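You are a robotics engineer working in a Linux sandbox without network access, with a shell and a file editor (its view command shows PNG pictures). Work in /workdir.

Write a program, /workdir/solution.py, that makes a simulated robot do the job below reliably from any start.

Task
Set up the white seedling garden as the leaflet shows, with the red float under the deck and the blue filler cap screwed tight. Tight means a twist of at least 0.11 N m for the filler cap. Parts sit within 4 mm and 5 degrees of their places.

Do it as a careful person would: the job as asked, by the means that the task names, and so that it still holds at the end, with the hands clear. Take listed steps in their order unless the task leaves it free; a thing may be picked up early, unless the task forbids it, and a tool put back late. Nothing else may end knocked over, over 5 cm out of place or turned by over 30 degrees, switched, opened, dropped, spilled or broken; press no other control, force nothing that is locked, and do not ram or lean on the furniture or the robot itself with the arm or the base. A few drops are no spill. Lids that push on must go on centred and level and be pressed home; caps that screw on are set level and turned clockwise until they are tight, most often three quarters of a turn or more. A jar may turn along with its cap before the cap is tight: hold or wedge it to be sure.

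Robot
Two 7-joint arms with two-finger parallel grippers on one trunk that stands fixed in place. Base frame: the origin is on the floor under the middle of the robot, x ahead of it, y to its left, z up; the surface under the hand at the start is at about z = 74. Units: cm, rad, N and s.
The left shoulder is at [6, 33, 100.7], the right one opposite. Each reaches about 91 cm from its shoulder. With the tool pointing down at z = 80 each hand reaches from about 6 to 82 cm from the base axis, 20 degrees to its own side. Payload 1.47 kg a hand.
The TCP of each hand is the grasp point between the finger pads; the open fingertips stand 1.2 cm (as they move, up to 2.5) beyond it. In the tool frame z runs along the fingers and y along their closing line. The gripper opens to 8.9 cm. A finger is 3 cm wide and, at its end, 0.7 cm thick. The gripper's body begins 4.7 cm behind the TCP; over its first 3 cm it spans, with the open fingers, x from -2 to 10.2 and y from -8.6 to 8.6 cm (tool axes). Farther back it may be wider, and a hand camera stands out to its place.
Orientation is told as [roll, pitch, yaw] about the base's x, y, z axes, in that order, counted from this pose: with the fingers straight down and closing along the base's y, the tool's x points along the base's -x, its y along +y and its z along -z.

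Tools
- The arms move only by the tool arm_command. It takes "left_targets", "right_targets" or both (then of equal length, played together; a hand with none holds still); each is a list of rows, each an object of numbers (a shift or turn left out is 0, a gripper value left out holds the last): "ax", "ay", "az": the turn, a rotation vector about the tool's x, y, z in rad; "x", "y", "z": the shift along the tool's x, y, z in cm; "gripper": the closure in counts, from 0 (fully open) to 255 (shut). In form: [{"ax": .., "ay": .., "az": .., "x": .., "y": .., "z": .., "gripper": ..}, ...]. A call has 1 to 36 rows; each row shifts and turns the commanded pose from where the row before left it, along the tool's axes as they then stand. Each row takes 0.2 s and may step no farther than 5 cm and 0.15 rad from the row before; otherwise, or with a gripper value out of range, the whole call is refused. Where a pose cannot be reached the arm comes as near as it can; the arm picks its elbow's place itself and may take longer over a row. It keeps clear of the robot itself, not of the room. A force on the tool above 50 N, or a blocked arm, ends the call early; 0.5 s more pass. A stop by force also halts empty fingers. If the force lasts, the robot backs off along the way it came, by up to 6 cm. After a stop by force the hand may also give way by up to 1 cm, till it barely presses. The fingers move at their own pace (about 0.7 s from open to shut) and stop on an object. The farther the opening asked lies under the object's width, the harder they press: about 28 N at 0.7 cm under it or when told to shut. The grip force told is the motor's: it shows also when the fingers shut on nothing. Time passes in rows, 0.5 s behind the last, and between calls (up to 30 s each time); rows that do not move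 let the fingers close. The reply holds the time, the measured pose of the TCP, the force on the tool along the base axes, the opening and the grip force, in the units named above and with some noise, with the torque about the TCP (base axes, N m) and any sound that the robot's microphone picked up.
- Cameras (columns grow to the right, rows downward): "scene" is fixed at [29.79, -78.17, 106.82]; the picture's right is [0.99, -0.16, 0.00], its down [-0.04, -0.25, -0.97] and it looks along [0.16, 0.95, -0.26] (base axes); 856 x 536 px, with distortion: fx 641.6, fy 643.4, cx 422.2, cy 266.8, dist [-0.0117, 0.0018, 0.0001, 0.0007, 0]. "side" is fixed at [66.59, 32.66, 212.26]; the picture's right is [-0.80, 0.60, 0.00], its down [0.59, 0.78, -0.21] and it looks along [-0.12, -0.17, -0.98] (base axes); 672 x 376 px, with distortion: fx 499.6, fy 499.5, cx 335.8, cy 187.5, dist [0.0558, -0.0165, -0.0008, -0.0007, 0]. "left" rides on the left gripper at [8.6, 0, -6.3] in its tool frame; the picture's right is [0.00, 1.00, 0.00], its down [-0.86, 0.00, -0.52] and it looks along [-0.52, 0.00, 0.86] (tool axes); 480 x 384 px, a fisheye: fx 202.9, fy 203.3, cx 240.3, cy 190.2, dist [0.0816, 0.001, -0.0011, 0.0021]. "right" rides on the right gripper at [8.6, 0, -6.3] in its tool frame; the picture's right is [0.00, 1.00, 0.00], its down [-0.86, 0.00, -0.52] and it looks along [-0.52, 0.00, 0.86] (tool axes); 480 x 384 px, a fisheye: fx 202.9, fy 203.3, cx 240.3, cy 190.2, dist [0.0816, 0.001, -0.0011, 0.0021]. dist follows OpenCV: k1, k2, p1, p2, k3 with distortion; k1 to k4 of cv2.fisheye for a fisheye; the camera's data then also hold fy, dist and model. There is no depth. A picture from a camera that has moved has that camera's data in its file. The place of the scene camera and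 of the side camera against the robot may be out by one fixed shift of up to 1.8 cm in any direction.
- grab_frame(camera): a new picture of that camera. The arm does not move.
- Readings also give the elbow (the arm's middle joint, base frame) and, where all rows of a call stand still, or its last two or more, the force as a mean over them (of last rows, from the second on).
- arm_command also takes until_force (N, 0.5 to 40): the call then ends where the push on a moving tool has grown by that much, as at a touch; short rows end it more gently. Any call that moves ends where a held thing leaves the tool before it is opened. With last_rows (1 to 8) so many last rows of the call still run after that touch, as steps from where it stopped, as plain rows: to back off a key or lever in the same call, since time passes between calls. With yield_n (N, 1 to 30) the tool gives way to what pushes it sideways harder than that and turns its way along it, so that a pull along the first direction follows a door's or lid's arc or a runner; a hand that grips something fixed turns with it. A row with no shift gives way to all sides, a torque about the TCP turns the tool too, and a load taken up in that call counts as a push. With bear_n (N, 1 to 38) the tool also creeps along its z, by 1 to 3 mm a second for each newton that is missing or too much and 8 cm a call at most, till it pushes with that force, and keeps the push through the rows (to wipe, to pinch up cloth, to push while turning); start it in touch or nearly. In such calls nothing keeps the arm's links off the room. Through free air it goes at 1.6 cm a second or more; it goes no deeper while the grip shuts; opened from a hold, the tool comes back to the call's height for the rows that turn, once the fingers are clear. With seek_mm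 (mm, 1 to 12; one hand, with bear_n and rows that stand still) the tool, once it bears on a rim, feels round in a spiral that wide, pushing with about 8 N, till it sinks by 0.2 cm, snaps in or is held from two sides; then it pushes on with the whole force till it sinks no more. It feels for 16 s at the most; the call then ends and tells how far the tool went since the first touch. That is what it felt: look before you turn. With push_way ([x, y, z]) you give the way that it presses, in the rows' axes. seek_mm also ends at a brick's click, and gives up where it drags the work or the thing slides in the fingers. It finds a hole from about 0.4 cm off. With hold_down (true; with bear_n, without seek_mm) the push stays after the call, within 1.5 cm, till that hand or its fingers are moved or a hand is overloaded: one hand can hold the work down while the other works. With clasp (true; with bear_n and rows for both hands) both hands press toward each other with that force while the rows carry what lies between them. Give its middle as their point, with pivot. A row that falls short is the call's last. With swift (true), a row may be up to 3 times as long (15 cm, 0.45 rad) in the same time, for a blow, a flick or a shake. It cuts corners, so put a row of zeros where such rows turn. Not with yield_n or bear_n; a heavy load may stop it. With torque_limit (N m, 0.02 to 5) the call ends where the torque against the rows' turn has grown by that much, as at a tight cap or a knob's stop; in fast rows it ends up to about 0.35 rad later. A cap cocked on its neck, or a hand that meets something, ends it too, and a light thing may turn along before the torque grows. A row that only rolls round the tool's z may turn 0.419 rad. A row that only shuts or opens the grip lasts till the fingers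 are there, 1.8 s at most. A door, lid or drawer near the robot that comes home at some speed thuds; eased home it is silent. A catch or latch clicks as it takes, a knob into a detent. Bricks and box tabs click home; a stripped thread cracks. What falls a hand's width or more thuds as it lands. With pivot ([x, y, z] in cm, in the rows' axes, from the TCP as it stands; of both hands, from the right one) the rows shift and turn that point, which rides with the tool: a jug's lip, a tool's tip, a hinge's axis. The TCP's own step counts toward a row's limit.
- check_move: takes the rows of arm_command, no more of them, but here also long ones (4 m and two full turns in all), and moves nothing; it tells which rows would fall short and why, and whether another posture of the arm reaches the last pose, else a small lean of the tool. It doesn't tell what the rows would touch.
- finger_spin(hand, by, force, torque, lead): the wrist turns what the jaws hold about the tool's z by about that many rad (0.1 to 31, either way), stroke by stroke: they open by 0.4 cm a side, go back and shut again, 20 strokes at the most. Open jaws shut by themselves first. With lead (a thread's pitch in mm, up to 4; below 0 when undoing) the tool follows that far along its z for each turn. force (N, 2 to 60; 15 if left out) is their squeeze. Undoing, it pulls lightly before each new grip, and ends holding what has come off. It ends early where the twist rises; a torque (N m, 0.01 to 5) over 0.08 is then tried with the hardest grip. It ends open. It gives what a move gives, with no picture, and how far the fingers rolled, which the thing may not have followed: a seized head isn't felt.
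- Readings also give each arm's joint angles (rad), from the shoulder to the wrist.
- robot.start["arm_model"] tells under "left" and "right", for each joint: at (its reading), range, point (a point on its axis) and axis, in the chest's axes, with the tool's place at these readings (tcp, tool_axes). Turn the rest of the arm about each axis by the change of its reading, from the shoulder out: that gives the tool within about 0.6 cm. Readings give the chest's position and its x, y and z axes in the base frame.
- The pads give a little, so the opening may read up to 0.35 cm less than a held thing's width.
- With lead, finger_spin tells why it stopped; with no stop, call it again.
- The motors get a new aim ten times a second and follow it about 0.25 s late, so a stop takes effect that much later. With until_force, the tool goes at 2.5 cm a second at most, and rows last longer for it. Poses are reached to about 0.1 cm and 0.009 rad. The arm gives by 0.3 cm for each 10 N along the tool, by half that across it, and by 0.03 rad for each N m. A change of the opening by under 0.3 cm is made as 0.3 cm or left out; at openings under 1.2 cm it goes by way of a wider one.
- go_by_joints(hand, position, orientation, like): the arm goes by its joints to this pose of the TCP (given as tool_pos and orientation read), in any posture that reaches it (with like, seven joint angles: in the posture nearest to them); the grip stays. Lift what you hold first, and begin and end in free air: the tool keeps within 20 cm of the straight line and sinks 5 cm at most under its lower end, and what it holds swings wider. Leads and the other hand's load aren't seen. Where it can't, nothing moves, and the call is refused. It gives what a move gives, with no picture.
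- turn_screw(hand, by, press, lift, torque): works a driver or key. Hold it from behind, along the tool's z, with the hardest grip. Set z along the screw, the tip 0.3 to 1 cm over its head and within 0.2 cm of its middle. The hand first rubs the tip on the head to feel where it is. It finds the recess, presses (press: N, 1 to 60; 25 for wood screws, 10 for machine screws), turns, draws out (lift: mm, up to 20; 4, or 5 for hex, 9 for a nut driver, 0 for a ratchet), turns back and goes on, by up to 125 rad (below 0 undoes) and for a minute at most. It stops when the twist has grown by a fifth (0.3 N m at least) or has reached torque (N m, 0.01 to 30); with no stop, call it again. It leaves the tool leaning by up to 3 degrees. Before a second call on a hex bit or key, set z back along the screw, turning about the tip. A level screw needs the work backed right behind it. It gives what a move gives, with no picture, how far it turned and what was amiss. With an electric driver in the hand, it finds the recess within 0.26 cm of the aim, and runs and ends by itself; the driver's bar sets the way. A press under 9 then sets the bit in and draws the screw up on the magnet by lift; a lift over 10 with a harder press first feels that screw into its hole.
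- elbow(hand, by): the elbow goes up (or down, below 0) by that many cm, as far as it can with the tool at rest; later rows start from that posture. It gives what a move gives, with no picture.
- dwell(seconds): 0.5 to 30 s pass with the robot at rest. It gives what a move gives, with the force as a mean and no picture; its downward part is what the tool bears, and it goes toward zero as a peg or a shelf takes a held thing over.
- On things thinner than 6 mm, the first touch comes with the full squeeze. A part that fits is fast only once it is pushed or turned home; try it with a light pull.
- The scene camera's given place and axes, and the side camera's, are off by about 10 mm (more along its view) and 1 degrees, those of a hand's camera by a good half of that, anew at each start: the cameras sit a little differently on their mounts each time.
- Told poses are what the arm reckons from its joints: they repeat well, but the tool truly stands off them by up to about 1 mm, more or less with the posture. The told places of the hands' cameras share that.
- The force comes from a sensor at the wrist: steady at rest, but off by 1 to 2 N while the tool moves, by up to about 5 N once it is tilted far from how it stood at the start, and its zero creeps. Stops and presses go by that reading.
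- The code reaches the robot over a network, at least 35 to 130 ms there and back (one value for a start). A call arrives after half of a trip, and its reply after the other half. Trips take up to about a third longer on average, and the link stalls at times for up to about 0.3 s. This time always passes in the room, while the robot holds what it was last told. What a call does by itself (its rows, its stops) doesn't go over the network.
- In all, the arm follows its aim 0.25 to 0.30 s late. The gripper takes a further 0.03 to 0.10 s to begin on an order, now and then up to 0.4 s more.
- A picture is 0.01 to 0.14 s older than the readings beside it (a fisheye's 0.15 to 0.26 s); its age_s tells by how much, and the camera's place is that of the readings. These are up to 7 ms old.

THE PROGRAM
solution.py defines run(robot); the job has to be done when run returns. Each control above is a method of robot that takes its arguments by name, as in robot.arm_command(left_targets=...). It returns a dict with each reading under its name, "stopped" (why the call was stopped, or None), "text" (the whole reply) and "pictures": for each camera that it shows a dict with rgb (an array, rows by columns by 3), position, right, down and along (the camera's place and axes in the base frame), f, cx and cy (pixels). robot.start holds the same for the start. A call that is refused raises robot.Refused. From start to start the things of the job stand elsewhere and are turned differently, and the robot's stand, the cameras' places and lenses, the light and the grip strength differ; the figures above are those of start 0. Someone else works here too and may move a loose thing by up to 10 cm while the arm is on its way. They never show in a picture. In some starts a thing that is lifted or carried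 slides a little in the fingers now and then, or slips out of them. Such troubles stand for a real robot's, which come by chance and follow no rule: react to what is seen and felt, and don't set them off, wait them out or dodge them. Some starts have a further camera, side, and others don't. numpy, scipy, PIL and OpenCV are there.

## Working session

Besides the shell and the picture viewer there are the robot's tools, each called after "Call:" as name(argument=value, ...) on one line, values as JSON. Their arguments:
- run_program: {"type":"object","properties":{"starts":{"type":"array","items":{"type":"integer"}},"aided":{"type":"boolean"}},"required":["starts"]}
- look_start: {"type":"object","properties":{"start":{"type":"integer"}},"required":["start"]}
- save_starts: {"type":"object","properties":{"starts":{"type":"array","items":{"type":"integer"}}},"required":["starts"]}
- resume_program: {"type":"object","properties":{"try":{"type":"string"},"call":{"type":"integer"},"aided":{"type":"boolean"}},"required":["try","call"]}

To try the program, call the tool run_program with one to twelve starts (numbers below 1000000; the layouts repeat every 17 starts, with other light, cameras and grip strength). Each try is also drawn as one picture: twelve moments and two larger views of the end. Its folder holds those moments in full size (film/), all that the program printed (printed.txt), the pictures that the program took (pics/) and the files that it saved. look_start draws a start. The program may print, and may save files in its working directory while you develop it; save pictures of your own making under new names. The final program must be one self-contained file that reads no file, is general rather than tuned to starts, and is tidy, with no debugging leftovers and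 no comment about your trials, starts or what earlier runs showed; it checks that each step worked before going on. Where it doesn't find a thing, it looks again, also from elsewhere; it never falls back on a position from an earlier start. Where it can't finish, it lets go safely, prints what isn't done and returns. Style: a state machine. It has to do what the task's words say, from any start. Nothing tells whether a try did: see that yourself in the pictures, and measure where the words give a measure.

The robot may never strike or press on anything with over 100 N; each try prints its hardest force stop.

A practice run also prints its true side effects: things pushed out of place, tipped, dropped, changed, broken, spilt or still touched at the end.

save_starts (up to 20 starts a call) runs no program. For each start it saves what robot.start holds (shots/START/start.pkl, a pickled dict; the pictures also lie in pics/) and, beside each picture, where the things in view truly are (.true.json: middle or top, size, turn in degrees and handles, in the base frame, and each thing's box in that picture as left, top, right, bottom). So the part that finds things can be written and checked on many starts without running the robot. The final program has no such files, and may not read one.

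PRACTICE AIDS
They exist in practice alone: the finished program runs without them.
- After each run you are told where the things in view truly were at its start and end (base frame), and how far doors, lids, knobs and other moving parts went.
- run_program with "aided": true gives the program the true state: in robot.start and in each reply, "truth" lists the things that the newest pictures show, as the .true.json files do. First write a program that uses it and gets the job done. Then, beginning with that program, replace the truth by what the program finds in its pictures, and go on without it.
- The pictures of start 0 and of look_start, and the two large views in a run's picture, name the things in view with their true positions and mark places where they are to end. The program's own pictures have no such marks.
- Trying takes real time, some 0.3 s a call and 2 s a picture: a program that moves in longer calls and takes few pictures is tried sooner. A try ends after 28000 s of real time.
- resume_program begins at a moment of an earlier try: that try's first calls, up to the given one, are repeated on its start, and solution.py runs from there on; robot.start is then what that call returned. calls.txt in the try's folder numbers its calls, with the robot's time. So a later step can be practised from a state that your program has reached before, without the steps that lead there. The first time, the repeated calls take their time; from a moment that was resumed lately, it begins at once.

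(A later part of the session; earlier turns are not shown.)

```bash
cd /workdir && cat src/e_arm.py src/f_sight.py
```

```text
# ---------------------------------------------------------------- the arms' geometry

FULL_OPENING = 8.9
ARM_MARGIN, HAND_MARGIN = 1.5, 0.1
ELBOW_OFFSETS = (0.0, -6.0, 6.0, -12.0, 12.0, -19.0, 19.0)


def fingertip(opening):
    """How far the fingertips stand beyond the TCP."""
    return np.sqrt(5.5 ** 2 - (opening / 2 - 0.9) ** 2) - 3.0


def finger_beads(opening):
    """Spheres (x, y, z, radius) for the fingers and their knuckles, in the tool frame."""
    tip, y = fingertip(opening), opening / 2
    rows = [(x, y + 0.35, tip - z, 0.4) for x in (-1.1, -0.4, 0.4, 1.1) for z in (0.35, 1.1)]
    rows += [(x, y + 0.7, tip - z, 0.75) for x in (-0.75, 0.75) for z in (2.2, 3.3, 4.4)]
    rows += [(0, y + 1.7, tip - 5.6, 1.5), (0, 4.0 + 0.72 * y, tip - 7.2, 1.6)]
    return np.vstack([rows, np.multiply(rows, (1, -1, 1, 1))])


PALM_BEADS = np.array(
    [(0, y, -7.1, 2.7) for y in (-2.9, 0, 2.9)] + [(0, y, -10.8, 3.2) for y in (-2.3, 2.3)]
    + [(0, y, -15, 3.9) for y in (-1.5, 1.5)]
    + [(-3.8, 0, -9.7, 2.7), (9.3, 0, -8.1, 2.4), (6.8, 0, -10, 1.1), (4.8, 0, -11.3, 1.1)])


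class Arm:
    """The kinematics and bulk of one arm, for many postures at once."""

    def __init__(self, start, side):
        model = start["arm_model"][side]
        chest = pose(start["chest position"], np.transpose(start["chest axes"]))
        self.sign = 1 if side == "left" else -1
        self.zero, self.limits = np.array(model["at"]), np.array(model["range"])
        self.points = carry(chest, model["point"])
        self.axes = unit(np.array(model["axis"]) @ chest[:3, :3].T)
        self.tip = chest @ pose(model["tcp"], turn(turn_of(np.transpose(model["tool_axes"]))))
        self.twists = np.zeros((7, 4, 4))
        self.twists[:, :3, :3] = np.cross(np.eye(3), self.axes[:, None])
        self.twists[:, :3, 3] = np.cross(self.points, self.axes)
        self.shoulder = shoulder = self.points[0]
        elbow, wrist = self.points[3], self.points[4]
        _, back, down, out, rear, across, _ = self.axes * self.sign
        self.bulk = [
            (0, shoulder - 6.5 * back, 5.5), (1, shoulder - 10 * down - 6.5 * back, 5.5),
            (1, shoulder - 19 * down, 5.0), (2, elbow - 3 * out, 5.0),
            (2, elbow - 3 * out + 7 * down, 5.0), (3, elbow + 7.5 * out, 5.0),
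            (3, wrist + 27 * rear + 7.5 * out, 4.5), (3, wrist + 27 * rear, 4.5),
            (3, wrist + 17 * rear, 4.3), (4, wrist + 7 * rear + 6 * across, 4.0),
            (4, wrist + 5.5 * across, 4.5), (4, wrist - 1.5 * across, 4.5),
            (6, carry(self.tip, (0, 0, -26)), 4.3), (6, carry(self.tip, (0, 0, -19)), 4.3)]

    def links(self, joints):
        """How each link has moved from the model's posture."""
        angles = (joints - self.zero)[..., None, None]
        links = np.eye(4) + np.sin(angles) * self.twists
        links += (1 - np.cos(angles)) * (self.twists @ self.twists)
        for k in range(1, 7):
            links[:, k] = links[:, k - 1] @ links[:, k]
        return links

    def tools(self, joints):
        return self.links(joints)[:, 6] @ self.tip

    def spheres(self, joints, hand):
        """The centres and radii of the arm's spheres, followed by those of the hand."""
        links = self.links(joints)
        centres = [links[:, k, :3, :3] @ centre + links[:, k, :3, 3] for k, centre, _ in self.bulk]
        tools = links[:, 6] @ self.tip
        held = hand[:, :3] @ tools[:, :3, :3].swapaxes(1, 2) + tools[:, None, :3, 3]
        radii = np.r_[[radius + ARM_MARGIN for _, _, radius in self.bulk], hand[:, 3] + HAND_MARGIN]
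        return np.concatenate([np.stack(centres, axis=1), held], axis=1), radii

    def seeds(self, goals):
        """Elbow-up postures that point toward the goals."""
        away = goals[:, :3, 3] - 24.7 * goals[:, :3, 2] - self.shoulder
        bearing = np.arctan2(away[:, 1], away[:, 0])
        reach = np.clip((norm(away) - 35) / 35, 0, 1)
        joints = np.tile([0.0, -0.4, 0.0, 2.2, 0.0, 1.3, 0.1], (len(goals), 1))
        joints[:, 0] = -self.sign * bearing
        return joints + reach[:, None] * np.array([0, 1.4, 0, -1.5, 0, -0.2, 0])

    def solve(self, goals, joints, offsets=None):
        """Postures that reach the goals from the given ones, and which of them do.

        With offsets, the elbow is drawn that far sideways out of the arm's upright plane.
        """
        joints = np.array(joints, float)
        sideways = unit(np.cross(UP, goals[:, :3, 3] - 24.7 * goals[:, :3, 2] - self.shoulder))
        for count in range(10 if offsets is None else 22):
            links = self.links(joints)
            tools = links[:, 6] @ self.tip
            axes = np.einsum("nkij,kj->nki", links[..., :3, :3], self.axes)
            points = np.einsum("nkij,kj->nki", links[..., :3, :3], self.points) + links[..., :3, 3]
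            sine = np.cross(tools[:, :3, :3], goals[:, :3, :3], axis=1).sum(axis=2) / 2
            cosine = (np.sum(tools[:, :3, :3] * goals[:, :3, :3], axis=(1, 2)) - 1) / 2
            error = np.zeros((len(goals), 7))
            slope = np.zeros((len(goals), 7, 7))
            error[:, :3] = (goals - tools)[:, :3, 3] / 30
            error[:, 3:6] = unit(sine) * np.arctan2(norm(sine), cosine)[:, None]
            slope[..., :3] = np.cross(axes, tools[:, None, :3, 3] - points) / 30
            slope[..., 3:6] = axes
            if offsets is not None and count < 15:
                swing = np.cross(axes[:, :3], points[:, 3:4] - points[:, :3])
                slope[:, :3, 6] = np.einsum("nki,ni->nk", swing, sideways) / 120
                error[:, 6] = (offsets - np.sum((points[:, 3] - self.shoulder) * sideways, 1)) / 120
            damping = (2e-4 + 0.03 * norm(error[:, :6]))[:, None, None] * np.eye(7)
            step = np.linalg.solve(slope @ slope.swapaxes(1, 2) + damping, slope @ error[..., None])
            joints += step[..., 0] / np.maximum(1, np.abs(step[:, :6]).max(axis=1) / 0.5)
        if offsets is not None:
            joints[:, 6] = wrap(joints[:, 6])
        return joints, (norm(error[:, :6]) < 2e-3) & (self.slack(joints) > 0.12)

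    def slack(self, joints):
        """How far the postures are from a joint's limit or from a straight elbow."""
        room = np.minimum(joints - self.limits[:, 0], self.limits[:, 1] - joints)
        return np.minimum(room.min(axis=1), joints[:, 3] - 0.58)


# ---------------------------------------------------------------- seeing

CELL = 0.5
GRID = np.stack(np.meshgrid(np.arange(15, 105, CELL), np.arange(-75, 75, CELL), indexing="ij"), -1)
DRAWS = np.random.default_rng(0).uniform(-2, 2, (1500, 12))

# share: how much of the edges that should show was found; count: how many points that is.
Match = namedtuple("Match", "frame share count correction spread")


def tint(colours):
    red, green, blue = np.moveaxis(np.log(np.maximum(colours, 0) + 6), -1, 0)
    return np.stack([red - green, green - blue, 0.1 * (red + green + blue)], axis=-1)


class View:
    """A picture from a hand's fisheye camera."""

    def __init__(self, hand, picture):
        self.hand, self.tool = hand, hand.frame
        axes = np.transpose([picture["right"], picture["down"], picture["along"]])
        self.told = pose(picture["position"], turn(turn_of(axes)))
        self.focus = np.array([picture["f"], picture["fy"]])
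        self.centre = np.array([picture["cx"], picture["cy"]])
        self.lens = np.r_[picture["dist"][::-1], 1.0]
        self.colours = cv2.GaussianBlur(picture["rgb"].astype(np.float32), (0, 0), 0.6)
        self.free = np.zeros(self.colours.shape[:2], np.uint8)
        cv2.circle(self.free, self.centre.astype(int), 228, 1, -1)
        self.free[:6] = self.free[325:] = 0
        fingers = finger_beads(hand.opening)
        centres = carry(hand.frame, fingers[:, :3])
        sizes = self.focus[0] * (fingers[:, 3] + hand.doubt) / norm(centres - self.camera[:3, 3])
        for pixel, size in zip(self.project(centres), sizes):
            cv2.circle(self.free, pixel.astype(int), int(1.15 * size), 0, -1)

    @property
    def camera(self):
        return self.told @ self.hand.correction

    def carried(self):
        """The same picture as if it had been taken from where the hand is now."""
        view = copy(self)
        view.told = self.hand.frame @ inverse(self.tool) @ self.told
        return view

    def project(self, points, camera=None):
        camera = self.camera if camera is None else camera
        local = (points - camera[:3, 3]) @ camera[:3, :3]
        angle = np.arctan2(norm(local[..., :2]), local[..., 2])
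        bent = angle * np.polyval(self.lens, angle ** 2)
        return self.centre + self.focus * unit(local[..., :2]) * bent[..., None]

    def sample(self, pixels):
        return cv2.remap(self.colours, pixels.astype(np.float32), None, cv2.INTER_CUBIC)

    def shows(self, points, scenery):
        """Which points are in the picture and hidden neither by the hand nor by the scenery."""
        pixels = np.clip(self.project(points), 0, np.subtract(self.free.shape[::-1], 1)).astype(int)
        shown = self.free[pixels[..., 1], pixels[..., 0]] > 0
        if scenery and shown.any():
            shown[shown] = ~scenery.hide(self.camera[:3, 3], points[shown])
        return shown

    def plan(self, grid, z, scenery=None):
        """The tints seen at a level grid of points, and which of the points show."""
        points = np.dstack([grid, np.full(grid.shape[:2], z)])
        return tint(self.sample(self.project(points))) - self.hand.wood, self.shows(points, scenery)

    def edge_profiles(self, points, tangents, outward, looks, reach):
        """Scan across expected edges, in half pixels: their normals, where edges are, how sure."""
        pixels = self.project(points)
        along = unit(self.project(points + 0.01 * tangents) - pixels)
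        normals = along[:, ::-1] * (1, -1)
        leaving = np.sum(normals * (self.project(points + 0.01 * outward) - pixels), axis=1)
        normals *= np.where(leaving < 0, -1, 1)[:, None]
        steps = np.arange(-2 * reach - 4, 2 * reach + 5) / 2
        lines = pixels[:, None] + steps[:, None] * normals[:, None]
        profile = sum(self.sample(lines + k * along[:, None]) for k in (-1, 0, 1)) / 3
        contrast = norm(profile[:, 2:] - profile[:, :-2])
        before, peak, after = contrast[:, 2:-4], contrast[:, 3:-3], contrast[:, 4:-2]
        tints = tint(profile) - self.hand.wood
        unlike = norm(tints - looks[:, None, :3])
        step = looks[:, 3:4] * (unlike[:, 8:] - unlike[:, :-8])
        step += looks[:, 4:] * norm(tints[:, 8:] - tints[:, :-8])
        sure = np.clip(step / 0.08 - 0.3, 0, 1) * np.clip(peak / 4 - 0.3, 0, 1)
        sure *= ((peak >= before) & (peak > after)) * (0.6 + 0.4 * np.tanh(peak / 15))
        places = steps[4:-4] + 0.25 * (before - after) / np.minimum(before - 2 * peak + after, -1e-6)
        return normals, places, sure


def edge_look(colour):
    """An edge's inner colour, how much a step to that colour counts and how much any step does."""
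    if colour is None:
        return 0, 0, 0, 0, 0.7
    return *COLOURS[colour], 1, 2.0 * (colour == "clear")


def opaque(solids):
    return Bodies([solid for solid in solids if solid.colour != "clear"] + [block(1, 1, 0, 1)])


def visible_edges(thing, view, scenery, alone):
    """Points, tangents, outward ways and looks of the edges that a view should show."""
    rows = []
    for part in [thing] if alone else [thing] + thing.riders:
        frame = part.frame
        eye = carry(inverse(frame), view.camera[:3, 3])
        for edges in part.kind.edges:
            points, tangents, outward = edges.seen_from(eye)
            row = np.c_[carry(frame, points), tangents @ frame[:3, :3].T, outward @ frame[:3, :3].T,
                        np.tile(edge_look(edges.colour), (len(points), 1))]
            if part.kind.places == ROUND:
                beyond = 2 * (points + 0.3 * unit(outward)) - eye
                row = row[~opaque(part.kind.solids).hide(eye, beyond)]
            rows.append(row)
    rows = np.vstack(rows)
    return np.hsplit(rows[view.shows(rows[:, :3], scenery)], (3, 6, 9))


def scan(thing, views, others, pivot, spread, widest, alone):
    """Edge profiles in all views, with how each point would shift for each unknown."""
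    scenery = opaque(others + thing.solids())
    found = []
    for view in views:
        points, *rest = visible_edges(thing, view, scenery, alone)
        if len(points) < 8:
            continue
        normals, places, sure = view.edge_profiles(points, *rest, widest)
        pixels, slopes = view.project(points), []
        for column in spread.T * 0.01:
            moved = carry(pivot @ nudge(column[:6]) @ inverse(pivot), points)
            shifted = view.project(moved, view.camera @ nudge(column[6:]))
            slopes.append(np.sum((shifted - pixels) * normals, axis=1) / 0.01)
        found.append((np.transpose(slopes), places, sure))
    return [np.vstack(column) for column in zip(*found)]


def vote(slopes, sure):
    """The values of the unknowns, out of many drawn, that bring most points near an edge."""
    some = slice(None, None, 1 + len(slopes) // 400)
    slopes, best = slopes[some], np.zeros(slopes.shape[1])
    for scale, width in ((1.0, 3.0), (0.25, 1.5)):
        heat = ndimage.grey_dilation(sure[some], structure=-0.3 * (np.arange(-6, 7)[None] / width) ** 2)
        heat = np.pad(np.maximum(heat, 0), ((0, 0), (1, 1)))
        draws = np.vstack([best, best + scale * DRAWS[:, :len(best)]])
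        index = np.clip(np.rint(2 * draws @ slopes.T) + heat.shape[1] // 2, 0, heat.shape[1] - 1)
        scores = heat[np.arange(len(slopes)), index.astype(int)].mean(axis=1)
        best = draws[np.argmax(scores - 0.004 * np.sum(draws ** 2, axis=1))]
    return best


def fit(thing, views, others, spread, pivot=None, alone=False):
    """Fit the edges of a thing, and of its riders, to the views. Nothing is changed.

    spread tells how far the thing may be off: six amounts for shifts and turns in the pivot
    frame, or a matrix whose columns also hold six for the camera's mount. others are solids
    that may hide it.
    """
    if np.ndim(spread) == 1:
        spread = np.eye(12, 6)[:, np.flatnonzero(spread)] * np.extract(spread, spread)
    pivot = thing.frame if pivot is None else pivot
    frame, hand = thing.frame, views[0].hand
    correction, total = hand.correction, np.zeros(spread.shape[1])
    match = Match(frame, 0.0, 0, correction, spread)
    for round_ in range(3):
        scanned = scan(thing, views, others, pivot, spread, 4 if round_ else 24, alone)
        if not scanned:
            break
        slopes, places, sure = scanned
        change = np.zeros_like(total) if round_ else vote(slopes, sure)
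        for width in (2.0, 1.5, 1.0, 0.8):
            misses = places - (slopes @ change)[:, None]
            nearest = np.argmax(sure * np.exp(-0.5 * (misses / (1.5 * width)) ** 2), axis=1)[:, None]
            miss, trust = (np.take_along_axis(a, nearest, 1)[:, 0] for a in (misses, sure))
            weights = trust / (1 + (miss / width) ** 2) ** 2
            firmness = slopes.T @ (slopes * weights[:, None]) + np.eye(len(total))
            change += np.linalg.solve(firmness, slopes.T @ (weights * miss) - total - change)
        total += change
        shift = spread @ total
        thing.frame = pivot @ nudge(shift[:6]) @ inverse(pivot) @ frame
        hand.correction = correction @ nudge(shift[6:])
        hits = np.minimum(trust / 0.5, 1) * np.exp(-0.5 * miss ** 2)
        match = Match(thing.frame, hits.mean(), hits.sum(), hand.correction,
                      spread @ np.linalg.cholesky(np.linalg.inv(firmness)))
    thing.frame, hand.correction = frame, correction
    return match


def likeness(views, grid, z, colour, scenery):
    """How much each point of a level grid looks like the colour, over all views that show it."""
    total, count = 0.0, 0.3
    for view in views:
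        tints, shown = view.plan(grid, z, scenery)
        like = 1 - norm(tints - COLOURS[colour]) / norm(np.array(COLOURS[colour]))
        total, count = total + shown * np.clip(like, 0, 0.7) / 0.7, count + shown
    return (total / count).astype(np.float32)


def spot(thing, views, others, rest, area, yaws=None):
    """Frames at which the colours in the views suggest the thing, resting in the given way."""
    (x0, x1), (y0, y1) = area
    rows, columns = (np.flatnonzero((axis >= low) & (axis <= high)) for axis, low, high
                     in ((GRID[:, 0, 0], x0, x1), (GRID[0, :, 1], y0, y1)))
    grid, scenery = GRID[np.ix_(rows, columns)], Bodies(others) if others else None
    marks = placed(rest, [solid for solid in thing.solids(thing.frame) if solid.colour])
    plans = [likeness(views, grid, mark.frame[2, 3], mark.colour, scenery) for mark in marks]
    size = int(max(norm(mark.frame[:2, 3]) + norm(mark.half) for mark in marks) / CELL) + 6
    window = np.stack(np.mgrid[-size:size + 1, -size:size + 1], axis=-1) * CELL
    if yaws is None:
        places = thing.kind.places if rest[2, 2] ** 2 > 0.9 else 1
        yaws = np.arange(0, 2 * np.pi / places, 0.3 if size < 16 or places == ROUND else 0.1)
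    scores = np.zeros((len(yaws),) + grid.shape[:2], np.float32)
    for score, yaw in zip(scores, yaws):
        for mark, plan in zip(placed(upright(0, 0, 0, yaw), marks), plans):
            gap = Bodies([mark]).distance(np.dstack([window, np.full(window.shape[:2], mark.frame[2, 3])]))
            inside, band = gap < 0.2, (gap > 0.5) & (gap < 2.0)
            kernel = (inside / inside.sum() - band / band.sum()) / len(marks)
            score += cv2.filter2D(plan, -1, kernel, borderType=cv2.BORDER_REFLECT)
    near = (np.count_nonzero(yaws < yaws[0] + 1.2), 7, 7)
    peaks = np.argwhere((scores == ndimage.maximum_filter(scores, near, mode="wrap")) & (scores > 0.08))
    peaks = peaks[np.argsort(-scores[tuple(peaks.T)])][:200]
    return [(upright(*grid[i, j], 0, yaws[k]) @ rest, scores[k, i, j]) for k, i, j in peaks]
```

```bash
cd /workdir && cat src/g_hand.py src/h_room.py
```

```text
# ---------------------------------------------------------------- moving a hand

CAMERA_SPOT, CAMERA_LEAN = np.array([8.65, 0.0, -6.3]), 0.544
GRIP_COUNTS = ((0.0, 0.6, 1.2, 2.6, 4.68, 6.81, 8.89), (255, 240, 220, 180, 120, 60, 0))
MOST_ROWS, GIVE = 36, 0.06
JOINT_REACH = np.array([1, 1, 1, 1, 0.5, 0.5, 0.2])
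CLUTTER = block(200, 300, 0, TABLE + 7.2, x=115)


def rows_between(start, goal, step=4.0):
    """The rows of arm_command that lead straight from one pose to another."""
    spin = turn_of(inverse(start) @ goal)
    shift = start[:3, :3].T @ (goal - start)[:3, 3]
    count = min(int(max(norm(shift) / step, norm(spin) / 0.13)) + 1, MOST_ROWS)
    values = [np.r_[turn(-spin * k / count) @ shift, spin] / count for k in range(count)]
    return [dict(zip(("x", "y", "z", "ax", "ay", "az"), row.tolist())) for row in values]


class Hand:
    """One arm with its gripper and camera."""

    def __init__(self, room, side):
        self.room, self.side, self.riders = room, side, []
        self.arm = Arm(room.readings, side)
        self.home, self.aim = self.joints, self.frame
        self.correction, self.doubt, self.wood = np.eye(4), 0.8, np.zeros(3)

    def reading(self, name):
        return np.array(self.room.readings[f"{self.side}_{name}"], float)

    @property
    def other(self):
        return self.room.hands[self.side == "left"]

    @property
    def frame(self):
        rotation = Rotation.from_euler("xyz", self.reading("orientation")).as_matrix()
        return pose(self.reading("tool_pos"), rotation @ TOOL_DOWN)

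    @property
    def joints(self):
        return self.reading("joint angles")

    @property
    def opening(self):
        return float(self.reading("gripper_width"))

    def beads(self, opening=None):
        return np.vstack([PALM_BEADS, finger_beads(self.opening if opening is None else opening)])

    def solids(self, joints):
        centres, radii = self.arm.spheres(joints[None], self.beads()[::2])
        return [peg(r, z - r, z + r, x, y) for (x, y, z), r in zip(centres[0], radii)]

    # Planning

    def gaps(self, joints, obstacles, spheres):
        """How far each sphere of the arm and hand keeps from the obstacles, in each posture."""
        centres, radii = self.arm.spheres(joints, spheres)
        gaps = obstacles.distance(centres) - radii
        own = len(self.arm.bulk)
        trunk = Bodies([peg(9, 0, self.arm.shoulder[2] + 6, *self.arm.shoulder[:2])])
        gaps[:, own:] = np.minimum(gaps[:, own:], trunk.distance(centres[:, own:]) - radii[own:])
        return gaps

    def postures(self, strokes, obstacles, spheres):
        """For each stroke, a row of tool poses, the cost and first posture of its best way."""
        strokes, ways = np.asarray(strokes), len(ELBOW_OFFSETS)
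        goals, offsets = np.repeat(strokes, ways, axis=0), np.tile(ELBOW_OFFSETS, len(strokes))
        wrists = goals[..., :3, 3] - 24.7 * goals[..., :3, 2]
        alive = np.flatnonzero((norm(wrists - self.arm.shoulder) < 72.5).all(axis=1))
        costs, first = 0.02 * np.abs(offsets), self.arm.seeds(goals[:, 0])
        joints, own = first[alive], len(self.arm.bulk)
        for k in range(goals.shape[1]):
            if not len(alive):
                break
            joints, good = self.arm.solve(goals[alive, k], joints, None if k else offsets[alive])
            if not k:
                first[alive] = joints
                costs[alive] += 0.04 * np.abs(joints - self.joints).sum(axis=1)
            gaps = self.gaps(joints, obstacles, spheres)
            cramped = np.maximum(1 - gaps[:, :own].min(axis=1) / 4, 0) ** 2
            cramped += np.maximum(1 - gaps[:, own:].min(axis=1) / 1.0, 0) ** 2
            cramped += np.maximum(1 - self.arm.slack(joints) / 0.5, 0) ** 2
            cramped += np.maximum(1 - np.abs(joints[:, 5]) / 0.4, 0) ** 2
            costs[alive] += 3 * cramped / goals.shape[1]
            good &= gaps.min(axis=1) > 0
            alive, joints = alive[good], joints[good]
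        costs[np.setdiff1d(np.arange(len(costs)), alive)] = np.inf
        best = np.argmin(costs.reshape(-1, ways), axis=1) + ways * np.arange(len(strokes))
        return costs[best], first[best]

    def swing_room(self, centre, sense, spheres, obstacles):
        """How far the tool can turn about the upright line through a point, up to half a turn."""
        joints, about = self.joints[None], pose(centre)
        for angle in sense * np.arange(1, 22) * 0.15:
            goal = about @ upright(0, 0, 0, angle) @ inverse(about) @ self.frame
            joints, good = self.arm.solve(goal[None], joints)
            if not good[0] or self.gaps(joints, obstacles, spheres).min() < 0:
                break
        return angle - sense * 0.15

    def lifted(self, joints):
        """Postures with the tool raised, and drawn in a little where the arm is stretched."""
        tool = self.arm.tools(joints[None])[0]
        inward = (self.arm.shoulder - tool[:3, 3]) * (1, 1, 0)
        inward = unit(inward) * np.clip((norm(inward) - 55) / 40, 0, 0.4)
        found = []
        for height in (4, 8, 13, 19, 26):
            goal = pose(height * (UP + inward * (height > 4))) @ tool
            (joints,), (good,) = self.arm.solve(goal[None], joints[None])
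            found += [joints] * bool(good)
        return found

    def detours(self, start, goal):
        """High postures between two others, with the elbow in all its places."""
        middle = self.arm.tools((start + goal)[None] / 2)[0]
        spots = [(*middle[:2, 3], middle[2, 3] + 8), (42, 20 * self.arm.sign, TABLE + 40)]
        tools = np.repeat([pose(spot, middle[:3, :3]) for spot in spots], len(ELBOW_OFFSETS), 0)
        joints, _ = self.arm.solve(tools, self.arm.seeds(tools), np.tile(ELBOW_OFFSETS, 2))
        joints[:, 6] = (start[6] + goal[6]) / 2
        return joints[self.arm.slack(joints) > 0.12]

    def leg(self, start, goal):
        """Postures from one to another; with a load they keep it level and on a straight line."""
        ends = self.arm.tools(np.array([start, goal]))
        count = int(norm((ends[1] - ends[0])[:3, 3]) / 12 + np.abs(goal - start)[:6].max()) + 1
        shares = np.linspace(0, 1, 1 + (count if self.riders else 1))[:, None]
        joints = start + shares * (goal - start)
        if len(joints) > 2:
            tools, wanted = self.arm.tools(joints), ends[0] + shares[..., None] * (ends[1] - ends[0])
            for tool, between in zip(tools, wanted):
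                upward = tool[:3, :3] @ unit(between[2, :3])
                tool[:] = pose(between[:3, 3], turn(np.cross(upward, UP)) @ tool[:3, :3])
            solved, good = self.arm.solve(tools[1:-1], joints[1:-1])
            joints[1:-1][good] = solved[good]
        return joints

    def sweep(self, postures):
        """The postures that the arm passes; None if the tool would stray or sag on the way."""
        passed = []
        for start, goal in zip(postures, postures[1:]):
            shares = np.linspace(0, 1, 4 + int(np.abs(goal - start) @ JOINT_REACH / 0.04))[:, None]
            passed.append(start + shares * (goal - start))
            path = self.arm.tools(passed[-1])[:, :3, 3]
            if (norm(path - path[0] - shares * (path[-1] - path[0])).max() > 15
                    or path[:, 2].min() < min(path[0, 2], path[-1, 2]) - 3.5):
                return None
        return np.vstack(passed)

    def route(self, goal):
        """The postures to stop at on the way to a goal posture."""
        start, spheres = self.joints, self.beads()
        for load in self.riders:
            spheres = np.vstack([spheres, beads(load.solids(self.frame))])
        solids = self.room.obstacles(self)
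        near, wide = Bodies(solids), Bodies(solids + [CLUTTER])
        ends = self.gaps(np.array([start, goal]), near, spheres)
        wanted = np.r_[np.zeros(len(self.arm.bulk)), np.full(len(spheres), 1.2)]
        sides = [[start] + self.lifted(start), [goal] + self.lifted(goal), self.detours(start, goal)]
        nodes = np.vstack(sides)
        side = np.repeat([0, 1, 2], [len(postures) for postures in sides])
        spans = np.abs(nodes[:, None] - nodes) @ JOINT_REACH
        places = self.arm.tools(nodes)[:, :3, 3]
        lengths, last, legs = spans + 0.3, len(sides[0]), {}

        def passable(a, b):
            legs[a, b] = self.leg(nodes[a], nodes[b])
            joints = self.sweep(legs[a, b])
            short = norm((places[a] - places[b])[:2]) < 4 and spans[a, b] < 0.3
            local = short or side[a] == side[b] < 2
            allowed = np.min([wanted] + [ends[k] - 0.3 for k in {side[a], side[b]} - {2}
                                         if local or {a, b} & {0, last}], axis=0)
            return joints is not None and (self.gaps(joints, near if local else wide, spheres) > allowed).all()

        while True:
            _, before = dijkstra(lengths, indices=last, return_predecessors=True)
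            chain = [0]
            while chain[-1] not in (last, -9999):
                chain.append(before[chain[-1]])
            if chain[-1] != last:
                raise Unreachable(f"the {self.side} arm has no clear way")
            for a, b in zip(chain, chain[1:]):
                if (a, b) not in legs and not passable(a, b):
                    lengths[a, b] = lengths[b, a] = np.inf
                    break
            else:
                return np.vstack([legs[pair][1:] for pair in zip(chain, chain[1:])])

    # Acting

    def travel(self, goal):
        """Go to a posture through free air."""
        for joints in self.route(goal):
            tool = self.arm.tools(joints[None])[0]
            angles = Rotation.from_matrix(tool[:3, :3] @ TOOL_DOWN).as_euler("xyz")
            stopped = self.room.call("go_by_joints", hand=self.side, position=tool[:3, 3].tolist(),
                                     orientation=angles.tolist(), like=joints.tolist())
            self.aim = tool
            if stopped:
                raise Setback(f"the {self.side} arm was stopped: {stopped}")

    def command(self, rows, **options):
        """Play rows; tells why they were cut short, if they were."""
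        stopped = self.room.call("arm_command", **{self.side + "_targets": rows}, **options)
        if stopped or "bear_n" in options:
            self.aim = self.frame
        return stopped

    def shift(self, goal, step=4.0, **options):
        """Move the tool straight to a pose."""
        miss = inverse(self.frame) @ self.aim
        start = self.aim if norm(miss[:3, 3]) + 20 * norm(turn_of(miss)) < 0.25 else self.frame
        self.aim = goal
        return self.command(rows_between(start, goal, step), **options)

    def swing(self, centre, angle, step, **options):
        """Turn the tool about the upright line through a point."""
        count = min(int(abs(angle) / step) + 1, MOST_ROWS)
        row = dict(zip(("ax", "ay", "az"), (self.frame[2, :3] * angle / count).tolist()))
        pivot = carry(inverse(self.frame), centre).tolist()
        self.aim = upright(*centre, angle) @ pose(-centre) @ self.aim
        return self.command([row] * count, pivot=pivot, **options)

    def bearing(self, force):
        """The options that make the tool push straight down with a force."""
        return {"bear_n": force, "push_way": (-self.frame[2, :3]).tolist()}

    def twist(self, centre):
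        """The mean torque on the tool about the upright line through a point."""
        self.room.call("dwell", seconds=0.5)
        lever = (self.frame[:3, 3] - centre) / 100
        return (self.reading("torque") + np.cross(lever, self.reading("wrist_force")))[2]

    def press(self, force):
        self.command([{"z": 0.0}] * 4, **self.bearing(force))

    def ease(self):
        """Take the strain of a push off the arm, so that it won't sink when the fingers open."""
        self.command(rows_between(self.frame, raised(self.frame, GIVE * self.reading("wrist_force")[2])))
        self.aim = self.frame

    def set_opening(self, opening):
        self.command([{"gripper": int(round(np.interp(opening, *GRIP_COUNTS)))}])

    def picture(self):
        self.room.call("dwell", seconds=0.5)
        return View(self, self.room.robot.grab_frame(camera=self.side)["pictures"][self.side])

    def look_at(self, point, distance, bearings, slants=(0.55, 0.3, 0.75)):
        """Take a picture of a point from the best of the given bearings."""
        tools = []
        for bearing in bearings:
            for slant in slants:
                rotation = turn(bearing * UP) @ turn((0, CAMERA_LEAN - slant, 0)) @ TOOL_DOWN
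                sight = rotation @ (-np.sin(CAMERA_LEAN), 0, np.cos(CAMERA_LEAN))
                tools.append([pose(point - distance * sight - rotation @ CAMERA_SPOT, rotation)])
        obstacles = Bodies(self.room.obstacles(self) + [CLUTTER])
        costs, joints = self.postures(tools, obstacles, self.beads() + (0, 0, 0, 1.5))
        costs += np.tile(0.2 * np.arange(len(slants)), len(bearings))
        if np.isinf(costs.min()):
            raise Unreachable(f"the {self.side} camera can't be brought to look at {point.round()}")
        self.travel(joints[np.argmin(costs)])
        return self.picture()


# ---------------------------------------------------------------- the room as it is known

WALL_BEHIND_EDGE = 3.0
STANDING = pose((0, 0, TABLE))
FOUND = 0.4
# How far a part may be off in the fingers if it has kept its place, and if it has slid.
HELD = np.array([0.08, 0.04, 0.08, 0.003, 0.015, 0.003])
SLID = np.array([0.4, 0.04, 0.4, 0.003, 0.08, 0.003])
SLIDES = [(x, z) for x in (-1.6, -0.8, 0, 0.8, 1.6) for z in (-0.3, 0.5, 1.3)]
# Room kept free for tall things until they have been found.
UNSURVEYED = [block(200, 300, 0, TABLE + 20, x=125), block(200, 300, 0, TABLE + 28, x=168)]


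def standing(doubt):
    """The spread of a thing that stands where it is thought to, give or take the doubt."""
    return np.array([doubt, doubt, 0, 0, 0, 0.06 * doubt])


def with_mount(shift, share=1.0):
    """The spread of a standing thing's place together with that of a camera's mount."""
    return np.diag([shift, shift, 0, 0, 0, 0.06 * shift] + [0.4 * share] * 3
                   + [0.01 * share] * 3)[:, [0, 1, 5, 6, 7, 8, 9, 10, 11]]


class Room:
    """The robot, its latest readings and the things that it has found."""

    def __init__(self, robot):
        self.robot, self.readings = robot, robot.start
        self.left, self.right = self.hands = [Hand(self, side) for side in HANDS]
        self.things, self.unknown, self.top = [], UNSURVEYED, None
        self.views = [View(hand, robot.start["pictures"][hand.side]) for hand in self.hands]
        for view in self.views:
            tints, shown = view.plan(GRID[50:130:2, 50:240:2], TABLE)
            wooden = shown & (norm(tints[..., :2] - (0.27, 0.38)) < 0.2)
            view.hand.wood = np.median(tints[wooden], axis=0)
        self.find_table(self.views[:1])

    def call(self, control, **arguments):
        """Use one of the robot's controls; tells why it was stopped, if it was."""
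        self.readings = getattr(self.robot, control)(**arguments)
        return self.readings["stopped"]

    def scenery(self, but=()):
        """The solids of all known things but the given ones."""
        return [solid for thing in self.things if thing not in but
                for solid in placed(thing.frame, thing.kind.solids)]

    def obstacles(self, hand, but=(), later=False):
        """All that a hand and its load must keep clear of, now or once the other is at rest."""
        room = [block(400, 400, 0, TABLE), block(400, 100, 0, 300, y=self.wall + 50), *self.unknown]
        other = hand.other.solids(hand.other.home if later else hand.other.joints)
        return room + other + self.scenery([*but, *hand.riders])

    def find_table(self, views):
        """Find the table top's extent, where the wood's colour ends; the wall is at its left."""
        wooden = shown = 0
        for view in views:
            tints, seen = view.plan(GRID, TABLE)
            wooden += seen & (norm(tints[..., :2]) < 0.17) & (tints[..., 2] > -0.2)
            shown += seen
        evidence = wooden - 0.4 * shown
        left = 200 + np.argmax(np.cumsum(evidence[60:120, 200:].sum(axis=0)))
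        depth = np.cumsum(evidence[:, left - 40:left - 4].sum(axis=1))
        front, back = np.argmin(depth[:80]), np.argmax(depth)
        self.top = np.array([GRID[[front, back], 0, 0], GRID[0, [0, left], 1]])

    @property
    def wall(self):
        return self.top[1, 1] + WALL_BEHIND_EDGE

    def measure(self, thing, views, spread, **options):
        """Fit a thing to the views, and move it there if it is found."""
        match = fit(thing, views, self.scenery(thing.group()), spread, **options)
        found = match.share > FOUND and match.count > 15
        if found:
            thing.frame = match.frame
        self.report(thing, match)
        return found

    def refit(self, thing, views, doubt):
        """Measure where a thing is: first with what it stands on, then by itself."""
        root = thing.root()
        found = self.measure(root, views, standing(doubt), pivot=pose(root.frame[:3, 3]))
        if found and thing is not root:
            self.measure(thing, views, standing(0.1), pivot=pose(thing.frame[:3, 3]), alone=True)
        return found

    def measure_load(self, hand, views):
        """Find how the held part sits between the pads, along which it may have slid.

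        The views ride with the hand, so that only the part's edges agree in all of them.
        """
        part, = hand.riders
        views = [view.carried() for view in views]
        believed, matches = part.local, [fit(part, views, [], HELD, pivot=hand.frame)]
        for x, z in SLIDES if matches[0].share < 0.7 else ():
            part.local = pose((x, 0, z)) @ believed
            matches.append(fit(part, views, [], SLID, pivot=hand.frame))
        part.local = believed
        match = max(matches, key=lambda match: match.share + 0.2 * (match is matches[0]))
        self.report(part, match)
        if match.share > FOUND:
            part.frame = match.frame
        return match.share > FOUND

    def look_round(self, hand, point, distance, bearings):
        """Pictures of a point from each of the bearings that the hand can take."""
        views = []
        for bearing in bearings:
            with suppress(Unreachable):
                views.append(hand.look_at(np.array(point), distance, bearing + np.array([0, -0.3, 0.3])))
        return views

    def report(self, thing, match):
        pass

    def find(self, thing, views, area=None, rests=(STANDING,), yaws=None, tries=5):
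        """The matches, best first, for places where a thing like this one seems to be."""
        others, frame = self.scenery(thing.group()), thing.frame
        taken, matches = Bodies(others + [block(1, 1, 0, 1)]), []
        doubt = 0.5 if thing.kind.places == ROUND else 1.0
        for rest in rests:
            spots = spot(thing, views, others, rest, self.top if area is None else area, yaws)
            free = (spot_ for spot_ in spots if taken.distance(carry(
                spot_[0], beads(thing.solids(thing.frame))[:, :3])).min() > 0.2)
            for thing.frame, score in islice(free, tries):
                spread = (doubt, doubt, 0, 0, 0, 0.06 * (thing.kind.places < ROUND or rest[2, 2] < 0.9))
                match = fit(thing, views, others, np.array(spread), pivot=pose(thing.frame[:3, 3]))
                if match.share > FOUND and match.count > 30:
                    matches.append((match.share * score ** 0.3, match))
        thing.frame = frame
        return [match for _, match in sorted(matches, key=lambda pair: -pair[0])]

    def add(self, make, views, count=1, **options):
        """Find up to so many things of a sort, and take them into the room."""
        added = []
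        for match in self.find(make(), views, tries=4 + 2 * count, **options):
            if len(added) < count:
                thing = make()
                thing.frame = match.frame
                if not self.things or Bodies(self.scenery()).distance(beads(thing.solids())[:, :3]).min() > 0.2:
                    self.report(thing, match)
                    self.things += thing.group()
                    added.append(thing)
        return added

    def orient(self, thing, views, spread):
        """Settle which way round a nearly symmetrical thing stands."""
        matches = []
        for thing.frame in (thing.frame, thing.frame @ upright(0, 0, 0, np.pi)):
            matches.append(fit(thing, views, self.scenery([thing]), spread))
        thing.frame = max(matches, key=lambda match: match.share).frame

    def calibrate(self, hand, deck, views, deck_doubt, mount_doubt=1.0):
        """Find how the hand's camera truly sits, from views of the deck from several sides."""
        views = [view for view in views if view.hand is hand]
        spread = with_mount(deck_doubt, mount_doubt)
        for batch in [[view] for view in views] + [views]:
            if batch is views:
                spread = with_mount(0.1, 0.3)
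            match = fit(deck, batch, self.scenery([deck]), spread)
            if match.share > 0.6:
                deck.frame, hand.correction, spread = match.frame, match.correction, match.spread
        self.report(deck, match)
        if match.share < 0.6:
            raise Setback(f"the {hand.side} camera's pictures of the deck don't agree")
        hand.doubt = 0.2

    def rest(self, hand):
        """Take the hand out of the other's way."""
        y = min(32, self.wall - 22) if hand is self.left else -46
        if norm(hand.frame[:3, 3] - (30, y, 114)) > 2:
            tools = [[upright(30, y, 114, yaw) @ pose(rotation=TOOL_DOWN)] for yaw in range(6)]
            costs, joints = hand.postures(tools, Bodies(self.obstacles(hand)), hand.beads())
            hand.travel(joints[np.argmin(costs)])
        hand.home = hand.joints
```

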